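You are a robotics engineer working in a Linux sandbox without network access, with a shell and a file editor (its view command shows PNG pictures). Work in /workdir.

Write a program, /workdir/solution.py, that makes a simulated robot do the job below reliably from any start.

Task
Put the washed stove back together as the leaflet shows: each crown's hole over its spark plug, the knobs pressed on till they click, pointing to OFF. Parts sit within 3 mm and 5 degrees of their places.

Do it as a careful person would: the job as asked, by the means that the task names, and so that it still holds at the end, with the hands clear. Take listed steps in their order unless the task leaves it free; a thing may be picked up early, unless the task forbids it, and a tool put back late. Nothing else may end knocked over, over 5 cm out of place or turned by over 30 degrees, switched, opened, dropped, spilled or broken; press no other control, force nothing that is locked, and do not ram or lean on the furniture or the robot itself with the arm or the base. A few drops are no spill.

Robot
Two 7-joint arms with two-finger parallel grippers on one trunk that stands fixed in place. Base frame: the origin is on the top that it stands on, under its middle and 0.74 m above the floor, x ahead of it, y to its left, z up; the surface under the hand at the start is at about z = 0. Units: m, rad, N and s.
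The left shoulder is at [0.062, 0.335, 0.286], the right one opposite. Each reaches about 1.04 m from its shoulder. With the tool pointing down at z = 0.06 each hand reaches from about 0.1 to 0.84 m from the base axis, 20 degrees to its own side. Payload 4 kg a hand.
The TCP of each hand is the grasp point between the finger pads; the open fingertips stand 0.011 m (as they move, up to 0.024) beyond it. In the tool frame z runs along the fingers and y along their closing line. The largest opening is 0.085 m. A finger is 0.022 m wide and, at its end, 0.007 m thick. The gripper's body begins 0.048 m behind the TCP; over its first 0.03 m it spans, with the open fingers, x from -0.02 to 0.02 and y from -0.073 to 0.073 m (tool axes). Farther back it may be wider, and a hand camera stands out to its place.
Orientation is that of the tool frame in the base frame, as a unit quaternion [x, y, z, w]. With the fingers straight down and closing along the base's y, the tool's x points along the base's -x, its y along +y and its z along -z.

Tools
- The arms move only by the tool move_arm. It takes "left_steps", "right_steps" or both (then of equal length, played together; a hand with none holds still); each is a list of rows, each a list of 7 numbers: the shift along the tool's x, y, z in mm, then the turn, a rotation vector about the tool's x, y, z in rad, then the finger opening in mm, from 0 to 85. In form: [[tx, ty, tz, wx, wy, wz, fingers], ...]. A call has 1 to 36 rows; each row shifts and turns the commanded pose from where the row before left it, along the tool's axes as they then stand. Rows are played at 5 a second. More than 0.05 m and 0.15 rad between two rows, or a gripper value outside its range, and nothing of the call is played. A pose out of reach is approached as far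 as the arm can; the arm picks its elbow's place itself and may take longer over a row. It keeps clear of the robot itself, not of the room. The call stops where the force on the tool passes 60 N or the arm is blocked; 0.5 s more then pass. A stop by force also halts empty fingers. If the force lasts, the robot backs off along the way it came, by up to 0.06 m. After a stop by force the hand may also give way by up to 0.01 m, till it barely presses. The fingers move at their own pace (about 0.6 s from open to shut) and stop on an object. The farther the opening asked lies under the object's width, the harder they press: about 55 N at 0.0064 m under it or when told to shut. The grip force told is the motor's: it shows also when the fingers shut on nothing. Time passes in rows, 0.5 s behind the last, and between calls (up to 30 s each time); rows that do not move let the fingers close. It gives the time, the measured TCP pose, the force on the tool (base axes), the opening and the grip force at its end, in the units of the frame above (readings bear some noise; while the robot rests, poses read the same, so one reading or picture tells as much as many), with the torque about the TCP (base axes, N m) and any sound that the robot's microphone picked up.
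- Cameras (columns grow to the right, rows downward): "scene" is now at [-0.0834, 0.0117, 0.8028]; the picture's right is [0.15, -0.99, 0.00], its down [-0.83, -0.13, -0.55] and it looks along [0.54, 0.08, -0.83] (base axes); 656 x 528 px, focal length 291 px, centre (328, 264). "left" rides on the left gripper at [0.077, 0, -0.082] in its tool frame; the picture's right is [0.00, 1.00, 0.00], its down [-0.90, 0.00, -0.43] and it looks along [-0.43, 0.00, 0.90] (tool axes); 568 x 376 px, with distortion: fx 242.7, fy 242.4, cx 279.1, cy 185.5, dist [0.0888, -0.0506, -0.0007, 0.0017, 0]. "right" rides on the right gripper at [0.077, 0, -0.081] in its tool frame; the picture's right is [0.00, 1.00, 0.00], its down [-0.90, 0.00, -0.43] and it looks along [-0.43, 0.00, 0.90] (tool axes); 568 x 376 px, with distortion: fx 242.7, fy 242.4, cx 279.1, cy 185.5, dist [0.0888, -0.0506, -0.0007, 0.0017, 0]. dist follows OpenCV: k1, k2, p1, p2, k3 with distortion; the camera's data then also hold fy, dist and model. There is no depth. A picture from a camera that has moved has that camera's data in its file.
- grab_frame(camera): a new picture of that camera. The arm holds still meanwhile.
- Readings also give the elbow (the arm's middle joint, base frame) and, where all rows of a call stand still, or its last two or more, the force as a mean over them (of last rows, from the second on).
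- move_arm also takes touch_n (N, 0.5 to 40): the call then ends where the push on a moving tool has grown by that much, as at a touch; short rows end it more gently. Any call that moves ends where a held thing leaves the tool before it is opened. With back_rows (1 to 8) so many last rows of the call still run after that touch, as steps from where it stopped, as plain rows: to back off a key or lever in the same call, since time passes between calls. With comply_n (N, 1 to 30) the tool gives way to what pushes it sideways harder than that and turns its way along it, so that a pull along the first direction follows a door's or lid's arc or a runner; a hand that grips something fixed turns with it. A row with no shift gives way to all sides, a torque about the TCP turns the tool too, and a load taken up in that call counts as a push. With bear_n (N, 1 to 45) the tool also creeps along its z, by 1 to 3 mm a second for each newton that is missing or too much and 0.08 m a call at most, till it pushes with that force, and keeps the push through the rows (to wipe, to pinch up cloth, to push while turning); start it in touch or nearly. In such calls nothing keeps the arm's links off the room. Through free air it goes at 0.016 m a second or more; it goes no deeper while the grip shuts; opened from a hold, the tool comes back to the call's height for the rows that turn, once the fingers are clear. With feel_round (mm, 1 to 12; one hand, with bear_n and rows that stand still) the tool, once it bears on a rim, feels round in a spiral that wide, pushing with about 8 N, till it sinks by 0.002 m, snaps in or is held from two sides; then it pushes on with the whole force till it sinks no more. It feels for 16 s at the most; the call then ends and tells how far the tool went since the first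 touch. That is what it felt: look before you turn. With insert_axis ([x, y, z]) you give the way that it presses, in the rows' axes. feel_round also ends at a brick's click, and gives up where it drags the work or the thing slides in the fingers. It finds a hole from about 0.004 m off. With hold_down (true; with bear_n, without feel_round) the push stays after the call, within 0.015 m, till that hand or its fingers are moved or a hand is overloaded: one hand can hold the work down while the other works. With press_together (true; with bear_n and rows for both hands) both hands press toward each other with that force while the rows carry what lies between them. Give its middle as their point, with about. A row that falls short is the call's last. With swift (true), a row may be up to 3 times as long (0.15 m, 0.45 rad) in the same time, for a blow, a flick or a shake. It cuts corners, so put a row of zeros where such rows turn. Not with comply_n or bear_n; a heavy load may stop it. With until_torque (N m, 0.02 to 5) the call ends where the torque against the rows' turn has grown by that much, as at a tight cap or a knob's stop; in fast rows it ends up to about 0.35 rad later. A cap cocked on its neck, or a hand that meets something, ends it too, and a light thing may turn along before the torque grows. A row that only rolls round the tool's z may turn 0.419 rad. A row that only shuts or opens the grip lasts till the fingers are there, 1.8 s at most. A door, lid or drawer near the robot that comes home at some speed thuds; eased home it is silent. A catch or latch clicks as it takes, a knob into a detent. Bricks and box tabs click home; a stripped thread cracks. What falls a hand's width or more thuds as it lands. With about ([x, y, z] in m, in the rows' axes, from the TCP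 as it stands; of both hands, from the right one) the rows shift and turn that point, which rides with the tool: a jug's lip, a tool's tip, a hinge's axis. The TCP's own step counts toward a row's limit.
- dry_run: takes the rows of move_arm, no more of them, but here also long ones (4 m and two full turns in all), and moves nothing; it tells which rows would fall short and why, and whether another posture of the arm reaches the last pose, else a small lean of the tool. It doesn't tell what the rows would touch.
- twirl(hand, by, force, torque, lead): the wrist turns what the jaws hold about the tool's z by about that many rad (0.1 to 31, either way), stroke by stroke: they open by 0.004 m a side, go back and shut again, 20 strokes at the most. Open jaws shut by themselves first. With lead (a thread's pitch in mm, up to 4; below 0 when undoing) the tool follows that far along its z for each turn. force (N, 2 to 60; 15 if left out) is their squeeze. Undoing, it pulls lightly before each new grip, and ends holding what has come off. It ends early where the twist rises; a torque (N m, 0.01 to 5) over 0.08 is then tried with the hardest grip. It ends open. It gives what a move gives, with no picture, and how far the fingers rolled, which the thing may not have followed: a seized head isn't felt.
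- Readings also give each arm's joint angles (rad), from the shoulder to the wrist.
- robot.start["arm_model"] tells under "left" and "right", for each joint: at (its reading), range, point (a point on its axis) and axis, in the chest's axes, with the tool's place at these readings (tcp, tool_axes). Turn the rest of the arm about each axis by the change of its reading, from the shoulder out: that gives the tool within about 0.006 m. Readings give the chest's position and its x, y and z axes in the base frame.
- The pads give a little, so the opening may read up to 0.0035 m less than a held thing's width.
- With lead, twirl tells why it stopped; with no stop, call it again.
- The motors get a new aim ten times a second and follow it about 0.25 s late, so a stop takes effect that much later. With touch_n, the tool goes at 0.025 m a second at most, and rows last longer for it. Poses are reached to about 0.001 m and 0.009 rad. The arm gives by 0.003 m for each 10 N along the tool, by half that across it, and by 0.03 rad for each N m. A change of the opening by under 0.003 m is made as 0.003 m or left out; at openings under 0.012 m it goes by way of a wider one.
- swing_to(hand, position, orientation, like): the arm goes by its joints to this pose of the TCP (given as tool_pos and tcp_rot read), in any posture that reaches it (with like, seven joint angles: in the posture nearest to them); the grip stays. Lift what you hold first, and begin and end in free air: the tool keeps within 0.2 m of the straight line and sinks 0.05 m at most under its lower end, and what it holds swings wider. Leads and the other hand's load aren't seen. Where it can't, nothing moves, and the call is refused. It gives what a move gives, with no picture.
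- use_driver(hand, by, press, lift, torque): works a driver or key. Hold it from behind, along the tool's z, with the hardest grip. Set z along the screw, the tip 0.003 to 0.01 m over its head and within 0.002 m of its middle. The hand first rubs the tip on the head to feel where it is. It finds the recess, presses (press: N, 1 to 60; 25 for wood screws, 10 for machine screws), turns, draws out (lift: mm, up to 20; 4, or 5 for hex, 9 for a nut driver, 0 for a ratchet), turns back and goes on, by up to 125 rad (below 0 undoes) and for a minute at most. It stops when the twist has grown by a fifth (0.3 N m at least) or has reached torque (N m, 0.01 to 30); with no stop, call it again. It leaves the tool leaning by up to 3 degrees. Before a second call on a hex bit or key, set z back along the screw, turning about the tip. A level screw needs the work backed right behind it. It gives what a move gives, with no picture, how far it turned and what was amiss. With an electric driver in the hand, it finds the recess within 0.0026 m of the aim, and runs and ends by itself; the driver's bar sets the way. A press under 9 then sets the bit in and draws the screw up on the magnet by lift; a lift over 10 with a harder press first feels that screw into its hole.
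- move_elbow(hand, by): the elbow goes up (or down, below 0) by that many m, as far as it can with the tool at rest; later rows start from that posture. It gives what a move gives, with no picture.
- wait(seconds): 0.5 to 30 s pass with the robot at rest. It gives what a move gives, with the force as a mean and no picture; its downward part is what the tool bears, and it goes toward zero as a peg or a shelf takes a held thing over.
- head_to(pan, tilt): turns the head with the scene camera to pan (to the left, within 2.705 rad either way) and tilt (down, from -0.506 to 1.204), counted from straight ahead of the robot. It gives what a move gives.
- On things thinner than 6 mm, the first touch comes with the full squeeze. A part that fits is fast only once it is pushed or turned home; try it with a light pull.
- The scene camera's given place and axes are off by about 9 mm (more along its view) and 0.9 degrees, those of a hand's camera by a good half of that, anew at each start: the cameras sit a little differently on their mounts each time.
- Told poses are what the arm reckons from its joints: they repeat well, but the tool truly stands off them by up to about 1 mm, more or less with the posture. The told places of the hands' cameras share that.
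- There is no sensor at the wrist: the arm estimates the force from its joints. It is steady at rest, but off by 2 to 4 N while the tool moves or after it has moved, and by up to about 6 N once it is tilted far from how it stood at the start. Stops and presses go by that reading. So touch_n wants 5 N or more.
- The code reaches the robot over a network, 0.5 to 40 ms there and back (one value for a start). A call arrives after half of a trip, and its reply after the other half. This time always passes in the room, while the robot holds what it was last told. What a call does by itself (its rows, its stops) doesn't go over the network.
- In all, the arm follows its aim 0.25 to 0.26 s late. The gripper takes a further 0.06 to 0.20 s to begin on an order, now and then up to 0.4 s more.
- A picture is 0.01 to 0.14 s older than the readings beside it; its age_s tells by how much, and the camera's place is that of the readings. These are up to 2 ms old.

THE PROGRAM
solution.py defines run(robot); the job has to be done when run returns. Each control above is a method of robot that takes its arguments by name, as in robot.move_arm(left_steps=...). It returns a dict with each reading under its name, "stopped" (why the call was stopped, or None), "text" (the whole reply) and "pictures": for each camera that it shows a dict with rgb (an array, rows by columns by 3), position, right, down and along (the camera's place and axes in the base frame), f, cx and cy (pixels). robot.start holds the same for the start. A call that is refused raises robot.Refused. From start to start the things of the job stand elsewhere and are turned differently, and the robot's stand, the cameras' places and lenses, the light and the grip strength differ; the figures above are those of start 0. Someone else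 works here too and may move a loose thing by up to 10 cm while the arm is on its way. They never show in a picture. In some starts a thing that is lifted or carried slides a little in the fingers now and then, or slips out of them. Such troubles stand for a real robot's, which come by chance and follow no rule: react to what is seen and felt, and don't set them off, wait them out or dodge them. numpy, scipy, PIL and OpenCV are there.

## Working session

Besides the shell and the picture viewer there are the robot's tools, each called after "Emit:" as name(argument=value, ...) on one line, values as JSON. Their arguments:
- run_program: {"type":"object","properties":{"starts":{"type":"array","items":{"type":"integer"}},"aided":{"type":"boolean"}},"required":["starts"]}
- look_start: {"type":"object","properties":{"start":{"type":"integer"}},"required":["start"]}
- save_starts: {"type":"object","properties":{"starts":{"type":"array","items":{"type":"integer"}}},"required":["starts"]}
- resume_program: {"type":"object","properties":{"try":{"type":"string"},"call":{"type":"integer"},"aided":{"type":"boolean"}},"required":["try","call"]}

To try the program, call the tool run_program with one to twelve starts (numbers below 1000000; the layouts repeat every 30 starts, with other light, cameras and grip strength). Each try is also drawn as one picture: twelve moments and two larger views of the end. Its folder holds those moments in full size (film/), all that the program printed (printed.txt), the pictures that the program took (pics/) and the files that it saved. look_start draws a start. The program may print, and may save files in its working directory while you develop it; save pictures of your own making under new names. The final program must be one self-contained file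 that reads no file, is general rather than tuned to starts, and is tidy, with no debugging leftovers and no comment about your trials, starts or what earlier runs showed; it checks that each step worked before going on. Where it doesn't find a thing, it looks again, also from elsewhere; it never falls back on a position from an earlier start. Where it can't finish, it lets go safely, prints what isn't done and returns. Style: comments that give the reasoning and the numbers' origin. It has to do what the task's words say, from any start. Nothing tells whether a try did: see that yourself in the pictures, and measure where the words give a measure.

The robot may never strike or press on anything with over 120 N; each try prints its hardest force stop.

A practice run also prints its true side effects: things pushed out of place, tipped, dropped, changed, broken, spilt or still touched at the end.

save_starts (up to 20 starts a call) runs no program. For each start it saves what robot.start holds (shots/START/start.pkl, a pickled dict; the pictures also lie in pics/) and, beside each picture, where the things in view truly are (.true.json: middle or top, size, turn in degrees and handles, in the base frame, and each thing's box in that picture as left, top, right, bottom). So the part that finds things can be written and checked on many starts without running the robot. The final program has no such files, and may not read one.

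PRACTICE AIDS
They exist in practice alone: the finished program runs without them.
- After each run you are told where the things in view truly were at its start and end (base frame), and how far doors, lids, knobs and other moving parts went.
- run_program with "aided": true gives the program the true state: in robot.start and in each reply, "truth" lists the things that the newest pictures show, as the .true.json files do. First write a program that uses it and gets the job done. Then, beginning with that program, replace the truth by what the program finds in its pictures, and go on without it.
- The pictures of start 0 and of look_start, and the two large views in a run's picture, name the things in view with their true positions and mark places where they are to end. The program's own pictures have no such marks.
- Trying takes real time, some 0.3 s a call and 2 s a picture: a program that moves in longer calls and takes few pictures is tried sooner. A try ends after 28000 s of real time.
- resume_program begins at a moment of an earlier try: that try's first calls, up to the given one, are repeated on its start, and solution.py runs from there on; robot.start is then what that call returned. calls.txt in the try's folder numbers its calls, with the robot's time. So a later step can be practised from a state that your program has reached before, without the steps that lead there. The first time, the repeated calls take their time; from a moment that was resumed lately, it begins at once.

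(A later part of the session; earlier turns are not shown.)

```bash
cd /workdir; ls -la . src dev; wc -l src/*.py; cat src/a_geo.py src/b_shape.py
```

```text
.:
total 6912
drwxr-xr-x  8 agent agent    4096 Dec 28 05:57 .
drwxr-xr-x 22 root  root     4096 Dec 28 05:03 ..
drwxr-xr-x  2 agent agent    4096 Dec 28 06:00 dev
-rw-r--r--  1 agent agent 3298287 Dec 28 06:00 m.png
-rw-r--r--  1 agent agent  775013 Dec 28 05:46 m2.png
-rw-r--r--  1 agent agent 2905646 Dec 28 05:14 m3.png
drwxr-xr-x  2 agent agent    4096 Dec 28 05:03 pics
drwxr-xr-x  6 agent agent    4096 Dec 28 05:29 runs
drwxr-xr-x 42 agent agent    4096 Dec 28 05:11 shots
-rw-r--r--  1 agent agent    5674 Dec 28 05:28 solution.py
drwxr-xr-x  2 agent agent    4096 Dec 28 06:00 src
drwxr-xr-x  3 agent agent    4096 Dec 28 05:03 start0
-rw-r--r--  1 agent agent     601 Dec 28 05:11 tab.py
-rw-r--r--  1 agent agent   34023 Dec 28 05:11 tab.txt
-rw-r--r--  1 agent agent      59 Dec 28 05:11 tab2.py

dev:
total 132
drwxr-xr-x 2 agent agent 4096 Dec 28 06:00 .
drwxr-xr-x 8 agent agent 4096 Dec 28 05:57 ..
-rw-r--r-- 1 agent agent 2346 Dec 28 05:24 ba.py
-rw-r--r-- 1 agent agent 1515 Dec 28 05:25 ba2.py
-rw-r--r-- 1 agent agent 2243 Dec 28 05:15 base.py
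-rw-r--r-- 1 agent agent  293 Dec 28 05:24 corr0.pkl
-rw-r--r-- 1 agent agent  626 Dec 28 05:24 crop.py
-rw-r--r-- 1 agent agent 1147 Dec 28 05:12 e1.py
-rw-r--r-- 1 agent agent 2523 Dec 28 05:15 e2.py
-rw-r--r-- 1 agent agent 3226 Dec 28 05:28 e3.py
-rw-r--r-- 1 agent agent 4895 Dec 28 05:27 geo1.py
-rw-r--r-- 1 agent agent 1795 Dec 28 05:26 geo2.py
-rw-r--r-- 1 agent agent 2158 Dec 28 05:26 geo3.py
-rw-r--r-- 1 agent agent 2045 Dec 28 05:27 geo4.py
-rw-r--r-- 1 agent agent 1335 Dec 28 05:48 geo5.py
-rw-r--r-- 1 agent agent 2479 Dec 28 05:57 lib.py
-rw-r--r-- 1 agent agent  700 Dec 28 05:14 mont.py
-rw-r--r-- 1 agent agent 1597 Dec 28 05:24 off.py
-rw-r--r-- 1 agent agent 2448 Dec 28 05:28 p1.py
-rw-r--r-- 1 agent agent 2587 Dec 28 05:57 pfit.py
-rw-r--r-- 1 agent agent  533 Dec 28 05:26 plugs.py
-rw-r--r-- 1 agent agent 3262 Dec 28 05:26 stove0.pkl
-rw-r--r-- 1 agent agent  276 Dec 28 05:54 t1.py
-rw-r--r-- 1 agent agent 2096 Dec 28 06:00 t10.py
-rw-r--r-- 1 agent agent  898 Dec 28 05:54 t2.py
-rw-r--r-- 1 agent agent  631 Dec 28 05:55 t3.py
-rw-r--r-- 1 agent agent 1019 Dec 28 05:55 t4.py
-rw-r--r-- 1 agent agent  544 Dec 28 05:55 t5.py
-rw-r--r-- 1 agent agent 1182 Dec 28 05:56 t6.py
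-rw-r--r-- 1 agent agent 1394 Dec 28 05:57 t7.py
-rw-r--r-- 1 agent agent  750 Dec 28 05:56 t8.py
-rw-r--r-- 1 agent agent 1001 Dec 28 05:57 t9.py

src:
total 48
drwxr-xr-x 2 agent agent 4096 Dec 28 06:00 .
drwxr-xr-x 8 agent agent 4096 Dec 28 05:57 ..
-rw-r--r-- 1 agent agent 2678 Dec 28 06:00 a_geo.py
-rw-r--r-- 1 agent agent 4470 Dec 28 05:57 b_shape.py
-rw-r--r-- 1 agent agent 9970 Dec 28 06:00 c_view.py
-rw-r--r-- 1 agent agent 6994 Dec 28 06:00 d_parts.py
-rw-r--r-- 1 agent agent 6640 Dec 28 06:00 e_find.py
  101 src/a_geo.py
   91 src/b_shape.py
  189 src/c_view.py
  135 src/d_parts.py
  133 src/e_find.py
  649 total
"""Puts the washed table stove back together as its leaflet shows.

Order: crowns, ring, caps, trivets, knobs. Everything is found with the two hand cameras, by
fitting the edges of simple shape models to their pictures.

Lengths are in mm. A pose is a 4 x 4 matrix in the base frame unless its name says otherwise.
"""
import copy
import itertools
from collections import namedtuple
from dataclasses import dataclass

import cv2
import numpy as np
from scipy.optimize import least_squares
from scipy.spatial.transform import Rotation

# ---------------------------------------------------------------------------------- geometry

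X, Y, Z = np.eye(3)
DEG = np.pi / 180


def turn(vector):
    """The rotation matrix of a rotation vector."""
    return cv2.Rodrigues(np.array(vector, float))[0]


def rotvec(matrix):
    return Rotation.from_matrix(matrix[:3, :3]).as_rotvec()


def pose(place=(0, 0, 0), axes=np.eye(3)):
    matrix = np.eye(4)
    matrix[:3, :3], matrix[:3, 3] = axes, place
    return matrix


def spin(axis, angle):
    return pose(axes=turn(axis * angle))


def inverse(at):
    return pose(-at[:3, 3] @ at[:3, :3], at[:3, :3].T)


def carry(at, points):
    """Points of a body's own frame, in the frame where the body has the pose `at`."""
    return np.asarray(points, float) @ at[:3, :3].T + at[:3, 3]


def nudge(at, step):
    """A pose shifted by step[:3] and turned about its own origin by step[3:]."""
    return pose(at[:3, 3] + step[:3], turn(step[3:6]) @ at[:3, :3])


def offset(at, origin):
    """The step that nudge needs to get from `origin` to `at`."""
    return np.r_[at[:3, 3] - origin[:3, 3], rotvec(at[:3, :3] @ origin[:3, :3].T)]


def wrap(angle, period=2 * np.pi):
    return (angle + period / 2) % period - period / 2


def unit(vectors):
    return vectors / (np.linalg.norm(vectors, axis=-1, keepdims=True) + 1e-12)


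def apart(a, b):
    """The level distance between two poses."""
    return float(np.hypot(*(a[:2, 3] - b[:2, 3])))


def lean_of(up):
    """The shortest rotation vector that takes the vertical to the direction `up`."""
    return unit(np.cross(Z, up)) * np.arccos(np.clip(up[2], -1, 1))


def tilt(at):
    return float(np.arccos(np.clip(at[2, 2], -1, 1)))


def levelled(at):
    return pose(at[:3, 3], turn(-lean_of(at[:3, 2])) @ at[:3, :3])


def heading(at):
    flat = levelled(at)
    return float(np.arctan2(flat[1, 0], flat[0, 0]))


def rim(radius, height, count):
    angles = np.arange(count) * 2 * np.pi / count
    return np.c_[radius * np.cos(angles), radius * np.sin(angles), np.full(count, float(height))]


def corners(x, y, z):
    return np.array(list(itertools.product(x, y, z)), float)


# -------------------------------------------------------------------------------- shape models

# How much a step up in brightness, and one in colourfulness, count as an edge.
GREY, COLOUR, EITHER, COLOURED_INSIDE = (1.0, 0.0), (0.0, 0.6), (1.0, 0.4), (0.5, -0.5)


class Shape:
    """A body as the cameras see it: points along its edges, and the convex solids it fills.

    An edge point is either on a crease of a dark body, which shows only while it lies on the
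    body's outline, or on a mark, a step in brightness that shows whenever its face does.
    """

    def __init__(self):
        self.solids = []
        self.points, self.along, self.face, self.other = (np.zeros((0, 3)) for _ in range(4))
        self.mix, self.is_mark = np.zeros((0, 2)), np.zeros(0, bool)

    def _add(self, points, along, face, other, is_mark, mix=GREY):
        """`other` is a crease's second face, or the way to a mark's brighter side."""
        new = np.broadcast_arrays(points, along, face, other)
        old = self.points, self.along, self.face, self.other
        self.points, self.along, self.face, self.other = map(np.vstack, zip(old, new))
        self.mix = np.vstack([self.mix, np.tile(mix, (len(points), 1))])
        self.is_mark = np.r_[self.is_mark, np.full(len(points), is_mark)]

    def _line(self, start, end, spacing, *look):
        count = max(1, round(np.linalg.norm(end - start) / spacing))
        points = start + (np.arange(count)[:, None] + 0.5) / count * (end - start)
        self._add(points, unit(end - start), *look)

    @staticmethod
    def _sides(profile):
        """The outward normals of a counter-clockwise polygon's sides."""
        steps = np.roll(profile, -1, 0) - profile
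        return unit(steps[:, ::-1] * (1, -1))

    def fill(self, profile, centre=(0, 0, 0)):
        """A solid turned about z from a convex, counter-clockwise (radius, height) polygon."""
        spokes = np.stack([rim(radius, height, 24) + centre for radius, height in profile], 1)
        if min(radius for radius, _ in profile) > 0:
            self.solids += list(np.concatenate([spokes, np.roll(spokes, 1, 0)], 1))
        else:
            self.solids.append(spokes.reshape(-1, 3))
        return self

    def turned(self, profile, count, centre=(0, 0, 0), mix=GREY):
        """Such a solid, with its outline."""
        sides, out = self._sides(np.array(profile, float)), rim(1, 0, count)
        for i, (radius, height) in enumerate(profile):
            if radius > 0:
                faces = [out * sides[k, 0] + Z * sides[k, 1] for k in (i - 1, i)]
                self._add(out * radius + Z * height + centre, np.cross(Z, out), *faces, False, mix)
        return self.fill(profile, centre)

    def post(self, radius, height, centre, mix):
        """An upright pin, with the outline of its flanks."""
        out = rim(1, 0, 16)
        for before, after in zip(np.roll(out, 1, 0), out):
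            foot = centre + unit(before + after) * radius
            self._line(foot, foot + Z * height, 1.5, before, after, False, mix)
        return self.fill([(0, 0), (radius, 0), (radius, height), (0, height)], centre)

    def slab(self, profile, thickness, angle=0.0, spacing=3.0):
        """A plate cut to a convex, counter-clockwise (x, z) polygon and turned about z."""
        axes = turn(Z * angle)
        plane, across = axes[:, ::2].T, axes[:, 1]
        profile = np.array(profile, float)
        tips, sides, half = profile @ plane, self._sides(profile) @ plane, across * thickness / 2
        for i, tip in enumerate(tips):
            self._line(tip - half, tip + half, spacing, sides[i - 1], sides[i], False)
            for sign in (-1, 1):
                self._line(tips[i - 1] + sign * half, tip + sign * half, spacing,
                           sides[i - 1], sign * across, False)
        self.solids.append(np.vstack([tips - half, tips + half]))
        return self

    def stroke(self, start, end, bright, angle=0.0, spacing=1.5):
        """A straight mark on a level face, turned about z."""
        axes = turn(Z * angle)
        self._line(axes @ start, axes @ end, spacing, Z, axes @ bright, True)
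        return self

    def circle(self, radius, centre, count, mix=GREY, bright_outside=True):
        """A round mark on a level face."""
        out = rim(1, 0, count)
        self._add(out * radius + centre, np.cross(Z, out), Z, out if bright_outside else -out,
                  True, mix)
        return self
```

```bash
cd /workdir; cat src/c_view.py
```

```text
# ------------------------------------------------------------------------------------ the hand

def fingertip(opening):
    """How far the fingertips stand beyond the TCP.

    They swing on 56 mm links: 11 mm beyond it when open, 24 mm when shut.
    """
    return 11 + 56 * (np.sqrt(1 - ((opening / 2 - 5.5) / 56) ** 2) - 0.751)


def finger_solids(opening):
    """Convex solids round both fingers and their links, in the tool frame."""
    inner, tip = opening / 2, fingertip(opening)
    pad = corners((-11, 11), (inner, inner + 7), (tip - 40, tip))
    rib = corners((-9, 9), (inner + 7, inner + 13), (tip - 40, tip - 4))
    outer_link = np.vstack([corners((-14, 14), (inner + 3, inner + 14), [tip - 38]),
                            corners((-14, 14), (inner + 3, inner + 33), [tip - 45]),
                            corners((-14, 14), (30, 70), [tip - 85])])
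    inner_link = np.vstack([corners((-20, 20), (inner + 1, inner + 13), [tip - 42]),
                            corners((-20, 20), (6, 20), [-75])])
    return [solid * (1, side, 1)
            for solid in (pad, rib, outer_link, inner_link) for side in (-1, 1)]


# ------------------------------------------------------------------------------------ pictures

def slopes(layers):
    """The directions in which brightness and colourfulness rise, fading where they barely do."""
    fields = []
    for layer, faint in ((np.log(layers[..., 0] + 15), 0.05), (layers[..., 1].copy(), 0.025)):
        rise = [cv2.Sobel(layer, cv2.CV_32F, *order, scale=1 / 8) for order in ((1, 0), (0, 1))]
        size = cv2.magnitude(*rise) + faint
        fields += [part / size for part in rise]
    return np.dstack(fields)


class View:
    """A hand camera's picture, freed of lens distortion, with the camera's pose."""

    def __init__(self, picture, tool, opening, mount_error):
        self.focal = np.array([picture["f"], picture.get("fy", picture["f"])])
        self.centre = np.array([picture["cx"], picture["cy"]])
        lens = np.diag([*self.focal, 1.0])
        lens[:2, 2] = self.centre
        rgb = np.ascontiguousarray(picture["rgb"], np.uint8)
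        maps = cv2.initUndistortRectifyMap(lens, np.array(picture.get("dist", np.zeros(5)), float),
                                           None, lens, rgb.shape[1::-1], cv2.CV_32FC1)
        colour = cv2.remap(rgb.astype(np.float32), *maps, cv2.INTER_CUBIC).clip(0, 255)
        self.colour = cv2.GaussianBlur(colour, (0, 0), 0.6)
        red, green, blue = self.colour.transpose(2, 0, 1)
        self.grey = cv2.cvtColor(self.colour, cv2.COLOR_RGB2GRAY)
        # The teal mats and the wood have colour and the parts have none. That sets a part off
        # even where it is bare metal, has a highlight or borders on its own shadow.
        tint = np.maximum(green - red, red - blue).clip(0) / (self.grey + 25)
        self.layers = np.dstack([self.grey, cv2.GaussianBlur(tint.clip(0, 0.6), (0, 0), 0.6)])
        self.slopes = slopes(self.layers)
        self.outside = cv2.remap(np.zeros(rgb.shape[:2], np.uint8), *maps, cv2.INTER_NEAREST,
                                 borderValue=1)
        self.outside[[0, -1]] = self.outside[:, [0, -1]] = 1
        left, _, right = np.linalg.svd(np.array([picture[k] for k in ("right", "down", "along")]).T)
        self.told = pose(np.array(picture["position"]) * 1000, left @ right)
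        self.tool, self.opening = tool, opening
        self.calibrate(mount_error)

    def calibrate(self, mount_error):
        self.pose = self.told @ mount_error
        fingers = self.silhouette(finger_solids(self.opening), self.tool)
        self.hidden = cv2.dilate(fingers | self.outside, np.ones((5, 5), np.uint8))

    def project(self, points):
        local = (points - self.pose[:3, 3]) @ self.pose[:3, :3]
        return local[..., :2] / np.maximum(local[..., 2:], 1.0) * self.focal + self.centre

    def lift(self, pixel, height):
        """The point at this height that a pixel shows."""
        ray = self.pose[:3, :3] @ np.r_[(pixel - self.centre) / self.focal, 1]
        return self.pose[:3, 3] + ray * (height - self.pose[2, 3]) / min(ray[2], -1e-3)

    def silhouette(self, solids, at):
        mask = np.zeros(self.grey.shape, np.uint8)
        for solid in solids:
            pixels = (self.project(carry(at, solid)) * 16).clip(-2e5, 2e5).astype(np.int32)
            cv2.fillConvexPoly(mask, cv2.convexHull(pixels), 1, cv2.LINE_8, 4)
        return mask

    def without(self, *bodies):
        """This view less what lies behind these (solids, pose), or is lost against their black."""
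        rest = copy.copy(self)
        for solids, at in bodies:
            rest.hidden = rest.hidden | cv2.dilate(self.silhouette(solids, at), None)
        return rest

    @staticmethod
    def read(image, pixels, how=cv2.INTER_LINEAR):
        size = pixels.shape[:-1] + image.shape[2:]
        if not pixels.size:
            return np.zeros(size, image.dtype)
        grid = pixels.astype(np.float32).reshape(len(pixels), -1, 2).clip(-1, 9999)
        return cv2.remap(image, grid, None, how, borderMode=cv2.BORDER_REPLICATE).reshape(size)

    def shows(self, points):
        return self.read(self.hidden, self.project(points), cv2.INTER_NEAREST) == 0

    def edges(self, shape, at):
        """The shape's edge points that this view should show.

        Gives their numbers, their pixels, the picture's direction to their brighter side, and
        how many pixels they move that way for each mm along the base axes.
        """
        axes = at[:3, :3]
        rays = unit(shape.points - carry(inverse(at), self.pose[:3, 3]))
        first, second = (rays * shape.face).sum(1), (rays * shape.other).sum(1)
        index = np.flatnonzero(np.where(shape.is_mark, first < -0.3, first * second < 0))
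        is_mark, points = shape.is_mark[index], carry(at, shape.points[index])
        bright = shape.other[index] + shape.face[index] * ~is_mark[:, None]
        across = np.cross(shape.along[index], rays[index])
        across *= np.sign((across * bright).sum(1))[:, None]
        across = across @ axes.T
        normals = (across @ self.pose[:3, :2]) / self.focal
        length = np.linalg.norm(normals, axis=1, keepdims=True) + 1e-12
        normals /= length
        depth = np.maximum((points - self.pose[:3, 3]) @ self.pose[:3, 2:3], 1.0)
        gain, pixels = across / length / depth, self.project(points)
        beside = pixels + 2 * normals
        keep = self.shows(points) & (self.read(self.hidden, beside, cv2.INTER_NEAREST) == 0)
        if not is_mark.all():
            body = self.silhouette(shape.solids, at)
            keep &= is_mark | (self.read(body, beside, cv2.INTER_NEAREST) == 0)
        return index[keep], pixels[keep], normals[keep], gain[keep]

    def steps(self, mix, pixels, normals, reach):
        """Along each normal: how far off the likeliest step is, and its contrast."""
        marks = np.arange(-reach - 1.5, reach + 1.6, 0.5)
        lines = self.read(self.layers, pixels[:, None] + marks[:, None] * normals[:, None])
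        lines[..., 0] /= 2 * lines[..., 0].mean(1, keepdims=True) + 30
        rise = ((lines[:, 4:] - lines[:, :-4]) * mix[:, None]).clip(0).sum(2)
        before, here, after = rise[:, :-2], rise[:, 1:-1], rise[:, 2:]
        marks = marks[3:-3]
        contrast = here * (here >= before) * (here >= after)
        best = np.argmax(contrast * np.exp(-(marks / reach) ** 2), 1)
        pick = np.arange(len(best)), best
        bend = np.minimum(before[pick] - 2 * here[pick] + after[pick], -1e-6)
        return marks[best] + (0.25 * (before - after)[pick] / bend).clip(-0.5, 0.5), contrast[pick]


def firmness(shift, turns, axes=np.eye(3)):
    """The weight matrix of a belief that a pose is right to these mm and degrees about `axes`."""
    frame = np.kron(np.eye(2), axes)
    spread = np.r_[np.broadcast_to(shift, 3), np.broadcast_to(turns, 3) * DEG]
    return frame @ np.diag(spread ** -2.0) @ frame.T


class Fit:
    """The pose in which a shape's edges best meet the edges in some views.

    `score` is the share of the expected edge points that has a clear edge within about a pixel,
    and `weight` tells how firmly the pictures alone hold each direction of the pose.
    """

    BLEED = 0.35    # px that a bright side bleeds over an edge, from blur under the camera's gamma
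    FAINT = 0.06    # the contrast below which a step may be grain or a soft shadow

    def __init__(self, shape, views, start, belief, prior=None, reaches=(6, 4, 3, 2, 2)):
        self.pose, bleed = start, self.BLEED
        prior = start if prior is None else prior
        for reach in reaches:
            slopes, errors, trust = [], [], []
            for view in views:
                index, pixels, normals, gain = view.edges(shape, self.pose)
                found, contrast = view.steps(shape.mix[index], pixels, normals, reach)
                lever = np.cross(shape.points[index] @ self.pose[:3, :3].T, gain)
                slopes.append(np.c_[gain, lever, -np.ones(len(gain))])
                errors.append(found + bleed)
                trust.append((contrast / self.FAINT - 0.5).clip(0, 1))
            slopes, errors, trust = map(np.concatenate, (slopes, errors, trust))
            hold = np.zeros((7, 7))
            hold[:6, :6], hold[6, 6] = belief, 0.1 ** -2
            pull = hold @ np.r_[offset(prior, self.pose), self.BLEED - bleed]
            step, miss = np.zeros(7), errors
            for softness in (0.6, 0.4, 0.3):
                weighted = slopes.T * trust / (1 + (miss / (softness * reach)) ** 2) ** 2
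                step = np.linalg.solve(weighted @ slopes + hold, weighted @ errors + pull)
                miss = errors - slopes @ step
            self.pose, bleed = nudge(self.pose, step), bleed + step[6]
        self.weight = (weighted @ slopes)[:6, :6]
        self.count = len(miss)
        self.score = float((trust * np.exp(-miss ** 2 / 1.5)).sum() / max(self.count, 12))
```

```bash
cd /workdir; cat src/d_parts.py src/e_find.py
```

```text
# ------------------------------------------------------------------------ the stove and its parts
#
# All sizes were measured by triangulation from close pictures. A part's frame has its origin
# under its middle and z up; x points to a crown's hole, along a trivet's prong, or the way a
# knob points. The stove's frame has its origin on the top plate under the small burner, with x
# to its back, which is also where OFF is.

PLATE_HEIGHT = 64.7
MAT_HEIGHT = 8.0
STEM_X, DOT_X = -128.0, -101.5

Burner = namedtuple("Burner", "y bowl cup_outer cup_inner plug_angle")
BURNERS = {"large": Burner(132.0, 64.9, 22.4, 18.1, -50 * DEG),
           "small": Burner(0.0, 39.8, 14.4, 10.1, 40 * DEG),
           "medium": Burner(-121.0, 51.9, 17.4, 13.0, -20 * DEG)}

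# A way to hold a part: the point between the pads, the angles about z that the tool's x may
# have, the width there, how far the tips should reach past that point, and the lowest height
# on the part that they may come to. `cost` ranks the less firm grips behind the others.
Grip = namedtuple("Grip", "point angles width depth lowest cost")
ANY_ANGLE = np.arange(24) * 15 * DEG


@dataclass(eq=False)
class Kind:
    name: str
    shape: Shape            # for measuring
    radius: float
    height: float
    circles: list           # (radius, height, +1 if dark inside): what the search looks for first
    grips: list
    period: float           # the turn after which it is the same again; 0 if it is round
    seat: float = 0.0       # its height over the top plate when it is in place
    rough: Shape = None     # for telling it from afar, where `shape` is too fine for that
    pitch: float = 0.0      # the turn after which it only looks nearly the same
    max_pitch: float = 40   # degrees that the hand may lean against it


def make_stove():
    shape = Shape()
    for burner in BURNERS.values():
        bowl, cup = burner.bowl, (0, burner.y, 17.3)
        shape.turned([(0, 0), (bowl, 0), (bowl, 2.8), (0, 9)], 80, Y * burner.y)
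        shape.circle(burner.cup_inner, cup, 24)
        shape.circle(burner.cup_outer, cup, 24, bright_outside=False)
        shape.circle(1.7, (DOT_X, burner.y, 0), 16, COLOURED_INSIDE)
        shape.post(3.1, 11, np.array([STEM_X, burner.y, 3]), COLOURED_INSIDE)
    return Kind("stove", shape, 205, 25, [(BURNERS["small"].bowl, 2, 1)], [], 2 * np.pi)


def make_crown(size, radius, top, teeth, frame_radius, bore, tube_top=None):
    """Teeth round the rim, two lugs, and two bars that frame the hole for the spark plug."""
    shape, outer, pitch = Shape(), radius - 1.3, 2 * np.pi / teeth
    for tooth in range(2, teeth - 1):
        for side in (-1, 1):
            shape.stroke((outer - 3.5, -side, top), (outer - 0.5, -side, top), -side * Y,
                         (tooth + side / 2) * pitch)
        if abs(abs(wrap(tooth * pitch)) - 120 * DEG) * outer > 3.5:
            shape.stroke((outer - 4, -1, top), (outer - 4, 1, top), X, tooth * pitch)
    for sign, side in itertools.product((-1, 1), repeat=2):
        shape.stroke((outer - 10, side * 1.5, top), (outer - 4, side * 1.5, top), -side * Y,
                     sign * 120 * DEG, 1.0)
        shape.stroke((frame_radius, side * 0.7, top), (outer - 2 - 2 * side * sign, side * 0.7, top),
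                     -side * Y, sign * np.arcsin(5.7 / outer), 1.0)
    mouth = Z * (tube_top or top - 2)
    shape.circle(bore, mouth, 24)
    shape.fill([(0, 0), (bore + 5, 0), (radius, top - 12), (radius, top), (0, top)])
    rough = Shape().circle(outer + 0.2, Z * top, 48, COLOUR).circle(bore, mouth, 20)
    if tube_top:    # too wide for the fingers, so it is held by the tube in its middle
        shape.fill([(0, top), (13, top), (13, tube_top), (0, tube_top)])
        grip = Grip((0, 0, tube_top - 6), ANY_ANGLE, 26.5, 5, tube_top - 12, 0)
    else:
        grip = Grip((0, 0, top - 8), ANY_ANGLE, 2 * radius, 6, 4, 0)
    return Kind(size + " crown", shape, radius, tube_top or top, [(outer, top, 1)], [grip],
                2 * np.pi, 8.3, rough, pitch, 24)


def make_ring():
    """Only its top face is used: its walls mirror whatever it lies on."""
    shape = Shape().circle(53, Z * 6, 72, EITHER).circle(32.8, Z * 6, 48, EITHER, False)
    shape.fill([(33, 1), (53, 1), (53, 6), (33, 6)])
    grips = [Grip((0, side * 42.5, 4), [0], 21.1, 4, -1, 0) for side in (-1, 1)]
    return Kind("ring", shape, 53, 8, [(53, 6, 1), (32.8, 6, -1)], grips, 0, 28, max_pitch=16)


def make_cap(size, radius, seat):
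    shape = Shape().turned([(0, 1.2), (radius, 1.2), (radius - 0.5, 4.9), (0, 6.5)], 48)
    grip = Grip((0, 0, 3), [0], 2 * radius, 5, -4.5, 0)
    return Kind(size + " cap", shape, radius, 6.5, [(radius, 3, 1)], [grip], 0, seat, max_pitch=32)


def make_trivet(size, radius, tip):
    """A ring with four prongs; it is held by a prong's bar, with the camera over its middle."""
    shape = Shape().turned([(radius - 6.7, 0), (radius + 0.2, 0), (radius + 0.2, 7.3),
                            (radius - 6.7, 7.3)], 72)
    bend, corner = (radius - 7.6, 47), (radius, 54.3)
    leg = [(radius - 6.5, 7.3), (radius, 7.3), corner, bend]
    bar = [(tip + 4, 49.3), bend, corner, (radius - 3.7, 58), (tip, 58), (tip, 53.5)]
    grips = []
    for angle in np.arange(4) * np.pi / 2:
        shape.slab(leg, 6.9, angle, 4).slab(bar, 6.9, angle, 4)
        point = turn(Z * angle) @ (tip + 17, 0, 53)
        grips += [Grip(point, [angle + np.pi], 6.9, 11, 35, 0), Grip(point, [angle], 6.9, 11, 35, 2)]
    return Kind(size + " trivet", shape, radius, 58, [(radius, 4, 1), (radius - 7, 4, -1)], grips,
                np.pi / 2, 1.3, max_pitch=16)


def make_knob():
    """A disc with a fin on it; the white stripe on the fin is its pointer."""
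    shape = Shape().turned([(0, 0), (18.1, 0), (18.1, 8.2), (0, 8.2)], 36)
    shape.slab([(-17.4, 8.2), (17.4, 8.2), (16.9, 25.5), (15.6, 26.8), (-15.6, 26.8), (-16.9, 25.5)],
               11.0)
    for side in (-1, 1):
        shape.stroke((3, side * 1.2, 26.8), (15.5, side * 1.2, 26.8), -side * Y)
        shape.stroke((9.25 + side * 6.25, -1.2, 26.8), (9.25 + side * 6.25, 1.2, 26.8), -side * X)
    grips = [Grip((0, 0, 18), [0, np.pi], 12.5, 8, 9.5, 0),
             Grip((0, 0, 18), [-np.pi / 2, np.pi / 2], 34, 8, 9.5, 1.5)]
    return Kind("knob", shape, 18, 27, [(18, 6, 1)], grips, 2 * np.pi, 3.3, pitch=np.pi)


STOVE = make_stove()
CROWNS = {"large": make_crown("large", 50, 21.7, 58, 32, 7.4, tube_top=38),
          "small": make_crown("small", 23.6, 21.7, 26, 9.7, 4.6),
          "medium": make_crown("medium", 27.5, 23.7, 32, 11.5, 5.7)}
RING = make_ring()
CAPS = {"large": make_cap("centre", 16.6, 44.3),
        "small": make_cap("small", 27, 28.3),
        "medium": make_cap("medium", 30, 30.3)}
TRIVETS = {"large": make_trivet("large", 73, 27),
           "small": make_trivet("small", 48, 17),
           "medium": make_trivet("medium", 60, 22)}
KNOB = make_knob()
KINDS = [*CROWNS.values(), RING, *CAPS.values(), *TRIVETS.values(), KNOB]


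# ------------------------------------------------------------------------------- finding things

Sighting = namedtuple("Sighting", "kind pose score view")

SURE = 0.6      # a true match scores 0.7 to 0.95; a wrong shape on a part stays under this


def slide(view, shape, start, spread):
    """Slides a pose level, by up to `spread` px, to where its edges run with the picture's."""
    index, pixels, normals, _ = view.edges(shape, start)
    if len(index) < 12:
        return 0.0, start
    line = np.arange(-spread, spread + 0.1, max(1.0, spread / 5))
    shifts = np.array(list(itertools.product(line, line)))
    rises = view.read(view.slopes, pixels[:, None] + shifts)
    wanted = (shape.mix[index, :, None] * normals[:, None]).reshape(-1, 4, 1)
    agreement = (rises @ wanted).clip(0, 1).mean(0)[:, 0]
    best = np.argmax(agreement)
    middle = carry(start, shape.points[index].mean(0))
    moved = view.lift(view.project(middle) + shifts[best], middle[2])
    return agreement[best], pose(moved - middle) @ start


def match(view, shape, starts, belief, spread=4, tries=1):
    """The best fit from the few most promising of many starting poses."""
    ranked = sorted((slide(view, shape, start, spread) for start in starts), key=lambda r: -r[0])
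    fits = [Fit(shape, [view], start, belief, reaches=(4, 3, 2, 2)) for _, start in ranked[:tries]]
    return max(fits, key=lambda fit: fit.score)


def evidence(views, shape, at):
    """How many of a shape's edge points lie on an edge just as it stands, less those that don't."""
    total = 0.0
    for view in views:
        index, pixels, normals, _ = view.edges(shape, at)
        found, contrast = view.steps(shape.mix[index], pixels, normals, 1.5)
        total += ((contrast / Fit.FAINT / 2).clip(0, 1) * np.exp(-(found + Fit.BLEED) ** 2) - 0.5).sum()
    return total


def true_turn(views, kind, at):
    """Of the turns in which a crown or a knob looks nearly alike, the right one and its lead."""
    options = [at @ spin(Z, angle) for angle in np.arange(0, 2 * np.pi - 1e-3, kind.pitch)]
    marks = np.array([evidence(views, kind.shape, option) for option in options])
    second, best = np.argsort(marks)[-2:]
    return options[best], marks[best] - marks[second]


def circle_peaks(view, kinds, floor, around, reach):
    """For each kind, the places on a level floor where the picture shows circles of its size."""
    eye = view.pose[:3, 3]
    cell = float(np.clip((eye[2] - floor) / 250, 1.0, 1.7))
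    line = np.arange(-reach, reach, cell, dtype=np.float32)
    plan = np.stack(np.meshgrid(line + around[0], line + around[1], [floor]), -1)[:, :, 0]
    pixels = view.project(plan)
    # Beyond 60 degrees from the vertical, a part hides too much of itself.
    shown = view.read(view.hidden, pixels, cv2.INTER_NEAREST) == 0
    shown &= np.hypot(plan[..., 0] - eye[0], plan[..., 1] - eye[1]) < 1.75 * (eye[2] - floor)
    left, top, width, height = cv2.boundingRect(shown.astype(np.uint8))
    if min(width, height) < 20:
        return []
    box = np.s_[top:top + height, left:left + width]
    rises = slopes(view.read(view.layers, pixels[box])) * shown[box][..., None]
    dark, bare = rises[..., :2] + 0.3 * rises[..., 2:], rises[..., 2:] + 0.3 * rises[..., :2]
    peaks = []
    for kind in kinds:
        grow = (eye[2] - floor) / (eye[2] - floor - kind.circles[0][1])
        size = int(kind.circles[0][0] * grow / cell) + 5
        across = np.stack(np.meshgrid(*[np.arange(-size, size + 1.0)] * 2), -1)
        band = sum(sign * np.exp(-((np.linalg.norm(across, axis=2) - radius * grow / cell) / 1.5) ** 2)
                   for radius, _, sign in kind.circles)
        kernel = (unit(across) * band[..., None] / abs(band).sum()).astype(np.float32)
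        field = bare if kind.rough else dark
        votes = sum(cv2.filter2D(field[..., i], -1, kernel[..., i], borderType=cv2.BORDER_CONSTANT)
                    for i in (0, 1))
        for _ in range(6 if kind is KNOB else 2):
            _, vote, _, (column, row) = cv2.minMaxLoc(votes)
            if vote < 0.22:
                break
            cv2.circle(votes, (column, row), int(0.8 * size), 0, -1)
            place = plan[box][row, column].astype(float)
            place[:2] = eye[:2] + (place[:2] - eye[:2]) / grow
            peaks.append((kind, place))
    return peaks


def recognise(view, kind, place):
    """Fits a kind at a place, whichever way it is turned, and tipped if it may be on an edge."""
    shape = kind.rough or kind.shape
    angles = [0] if kind.rough or not kind.period else np.arange(0, kind.period, 15 * DEG)
    starts = [pose(place, turn(Z * angle)) for angle in angles]
    fit = match(view, shape, starts, firmness((10, 10, 4), (2, 2, 20)), tries=min(2, len(starts)))
    # One side on a mat's edge tips a part by about that edge's height over its width.
    if 0.3 < fit.score < 0.85:
        slant = np.arctan(MAT_HEIGHT / (1.25 * kind.radius))
        starts = [nudge(start, np.r_[0, 0, 0, axis * slant])
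                  for start in (starts[::2] if kind is KNOB else [levelled(fit.pose)])
                  for axis in rim(1, 0, 6)]
        tipped = match(view, shape, starts, firmness((10, 10, 4), (8, 8, 20)), tries=3)
        if tipped.score > fit.score + 0.05:
            fit = tipped
    return Sighting(kind, fit.pose, fit.score * min(1, fit.count / 30), view)


def clash(first, second):
    """Whether two sightings lie too near each other to be two things."""
    small, large = sorted((first.kind.radius, second.kind.radius))
    hollow = small < 35 and any(s.kind in TRIVETS.values() for s in (first, second))
    return not hollow and apart(first.pose, second.pose) < 0.6 * small + 0.8 * large


def scan(view, kinds, floor, around, reach):
    """The parts that a view shows on a floor, the surest first."""
    found = [recognise(view, kind, place)
             for kind, place in circle_peaks(view, kinds, floor, around, reach)]
    kept = []
    for sighting in sorted(found, key=lambda s: -s.score):
        if sighting.score > 0.5 and not any(clash(sighting, other) for other in kept):
            kept.append(sighting)
    return kept


def find_stove(view):
    best = None
    for _, place in circle_peaks(view, [STOVE], PLATE_HEIGHT, view.pose[:2, 3], 400):
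        starts = [pose(place, turn(Z * angle * DEG)) for angle in range(-24, 25, 3)]
        fit = match(view, STOVE.shape, starts, firmness(20, 3), spread=8)
        fit = Fit(STOVE.shape, [view], fit.pose, firmness(20, 3))
        if fit.score > SURE and fit.count > 150 and (best is None or fit.score > best.score):
            best = fit
    return best
```

```bash
cd /workdir; cat dev/lib.py; cat dev/t10.py
```

```text
import sys,json,pickle,glob,time,numpy as np,cv2
def load(names='abc'):
    g={}
    for f in sorted(glob.glob('/workdir/src/*.py')):
        if f.split('/')[-1][0] in names: exec(compile(open(f).read(),f,'exec'),g)
    return g
def loadpic(f):
    d=json.load(open(f[:-4]+'.json')); d['rgb']=cv2.imread(f)[...,::-1].copy(); return d
def mount(G,h):
    d=pickle.load(open('/workdir/shots/0/start.pkl','rb')); p=d['pictures'][h]
    from scipy.spatial.transform import Rotation as R
    T=G['pose'](np.array(d[h+'_tool_pos'])*1000,R.from_quat(d[h+'_tcp_rot']).as_matrix())
    u,_,v=np.linalg.svd(np.array([p[k] for k in('right','down','along')]).T)
    return G['inverse'](T)@G['pose'](np.array(p['position'])*1000,u@v)
def old(G,run,n,h,w=85):
    c=pickle.load(open('/workdir/dev/corr0.pkl','rb'))[h]; p=loadpic(f'/workdir/runs/{run:03d}_start0/pics/{n:03d}_{h}.png')
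    u,_,v=np.linalg.svd(np.array([p[k] for k in('right','down','along')]).T)
    tool=G['pose'](np.array(p['position'])*1000,u@v)@G['inverse'](mount(G,h))
    v=G['View'](p,tool,w,G['pose'](c[:3]*1000,G['turn'](c[3:6]))); v.name=f'{run}/{n}'; return v
def draw(G,v,items=(),sc=2,crop=None,mask=True,gamma=0.7,size=None):
    im=(255*(v.colour[...,::-1]/255)**gamma).astype(np.uint8)
    if crop is not None:
        c=v.project(np.array(crop[0],float)); r=crop[1]*v.focal[0]/max(20,((crop[0]-v.pose[:3,3])@v.pose[:3,2])); S=size or 400; sc=S/2/r; o=c-r; W=H=S
    else: o=np.zeros(2); H,W=int(im.shape[0]*sc),int(im.shape[1]*sc)
    M=np.array([[sc,0,-o[0]*sc],[0,sc,-o[1]*sc]]); im=cv2.warpAffine(im,M,(W,H),flags=cv2.INTER_CUBIC)
    if mask:
        m=cv2.warpAffine(v.hidden*255,M,(W,H))>127; cs,_=cv2.findContours(m.astype(np.uint8),cv2.RETR_LIST,cv2.CHAIN_APPROX_NONE); cv2.drawContours(im,cs,-1,(255,120,0),1)
    for sh,at in items:
        P,px,n,g=v.edges(sh,at); f,c=v.steps(sh.mix[P],px,n,2)
        for u,ff,cc in zip(px,f,c):
            cv2.circle(im,tuple(((u-o)*sc).round().astype(int).tolist()),1,(0,255,0) if abs(ff+.35)<1 and cc>.06 else (0,0,255),-1)
    im=im[::-1,::-1].copy(); cv2.putText(im,getattr(v,'name',''),(3,14),0,.5,(0,255,255)); return im
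def sheet(ims,cols,out='/workdir/m.png'):
    h=max(i.shape[0] for i in ims);w=max(i.shape[1] for i in ims)
    ims=[cv2.copyMakeBorder(i,0,h-i.shape[0],0,w-i.shape[1],0) for i in ims]
    while len(ims)%cols: ims.append(np.zeros_like(ims[0]))
    cv2.imwrite(out,np.vstack([np.hstack(ims[i:i+cols]) for i in range(0,len(ims),cols)]))
from lib import *
G=load('abcde'); globals().update({k:v for k,v in G.items() if not k.startswith('__')})
from scipy.spatial.transform import Rotation as R
def tname(n): return n.replace('stove ','')
ims=[]
for s in map(int,sys.argv[1:]):
    d=pickle.load(open(f'../shots/{s}/start.pkl','rb'))
    T=json.load(open(f'../shots/{s}/pics/000_scene.true.json'))['things']; st=[t for t in T if t['name']=='table stove'][0]
    S=pose(np.r_[st['centre'][:2],0.0647]*1000,turn(Z*(st['yaw']+90)*DEG))@pose((31.1,-12.7,0))
    for h in('left','right'):
        t0=time.time()
        v=View(d['pictures'][h],pose(np.array(d[h+'_tool_pos'])*1000,R.from_quat(d[h+'_tcp_rot']).as_matrix()),85,np.eye(4)); v.name=f'{s}{h}'
        f=find_stove(v); t1=time.time()
        if f: print(s,h,'stove',offset(f.pose,S)[:3].round(1),(offset(f.pose,S)[3:]/DEG).round(1),round(f.score,2),f.count,round(t1-t0,2))
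        w=v.without(([corners((-165,100),(-200,225),(-65,0)),np.vstack([corners((110,340),(-205,230),[-65]),corners((250,340),(-205,230),[205])])],S))
        res=scan(w,KINDS,9,v.pose[:2,3],600); t2=time.time()
        TT=[t for t in json.load(open(f'../shots/{s}/pics/000_{h}.true.json'))['things'] if any(k.name==tname(t['name']) for k in KINDS)]
        out=[]
        for r in res:
            m=[t for t in TT if tname(t['name'])==r.kind.name and np.hypot(*(np.array(t['centre'][:2])*1000-r.pose[:2,3]))<25]
            if m: TT.remove(m[0]); out.append(f"{r.kind.name} {r.score:.2f}"+(f" tilt {tilt(r.pose)/DEG:.0f}/{m[0]['tilt']}" if m[0]['tilt'] or tilt(r.pose)>4*DEG else '')+(f" dyaw {wrap(heading(r.pose)/DEG-m[0]['yaw']-90,360):.0f}" if r.kind is KNOB else ''))
            else: out.append(f"FALSE {r.kind.name} {r.score:.2f} {r.pose[:3,3].round()}")
        for t in TT:
            p=np.array([t['centre']])*1000
            if w.shows(p+rim(t['size'][0]*400,0,12)).mean()>0.7: out.append(f"MISS {t['name']} tilt {t['tilt']}")
        print(s,h,f'{t2-t1:.1f}s','; '.join(out))
        ims.append(draw(G,w,[(r.kind.rough or r.kind.shape,r.pose) for r in res],sc=1.5))
sheet(ims[1::2][:6],2)
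```

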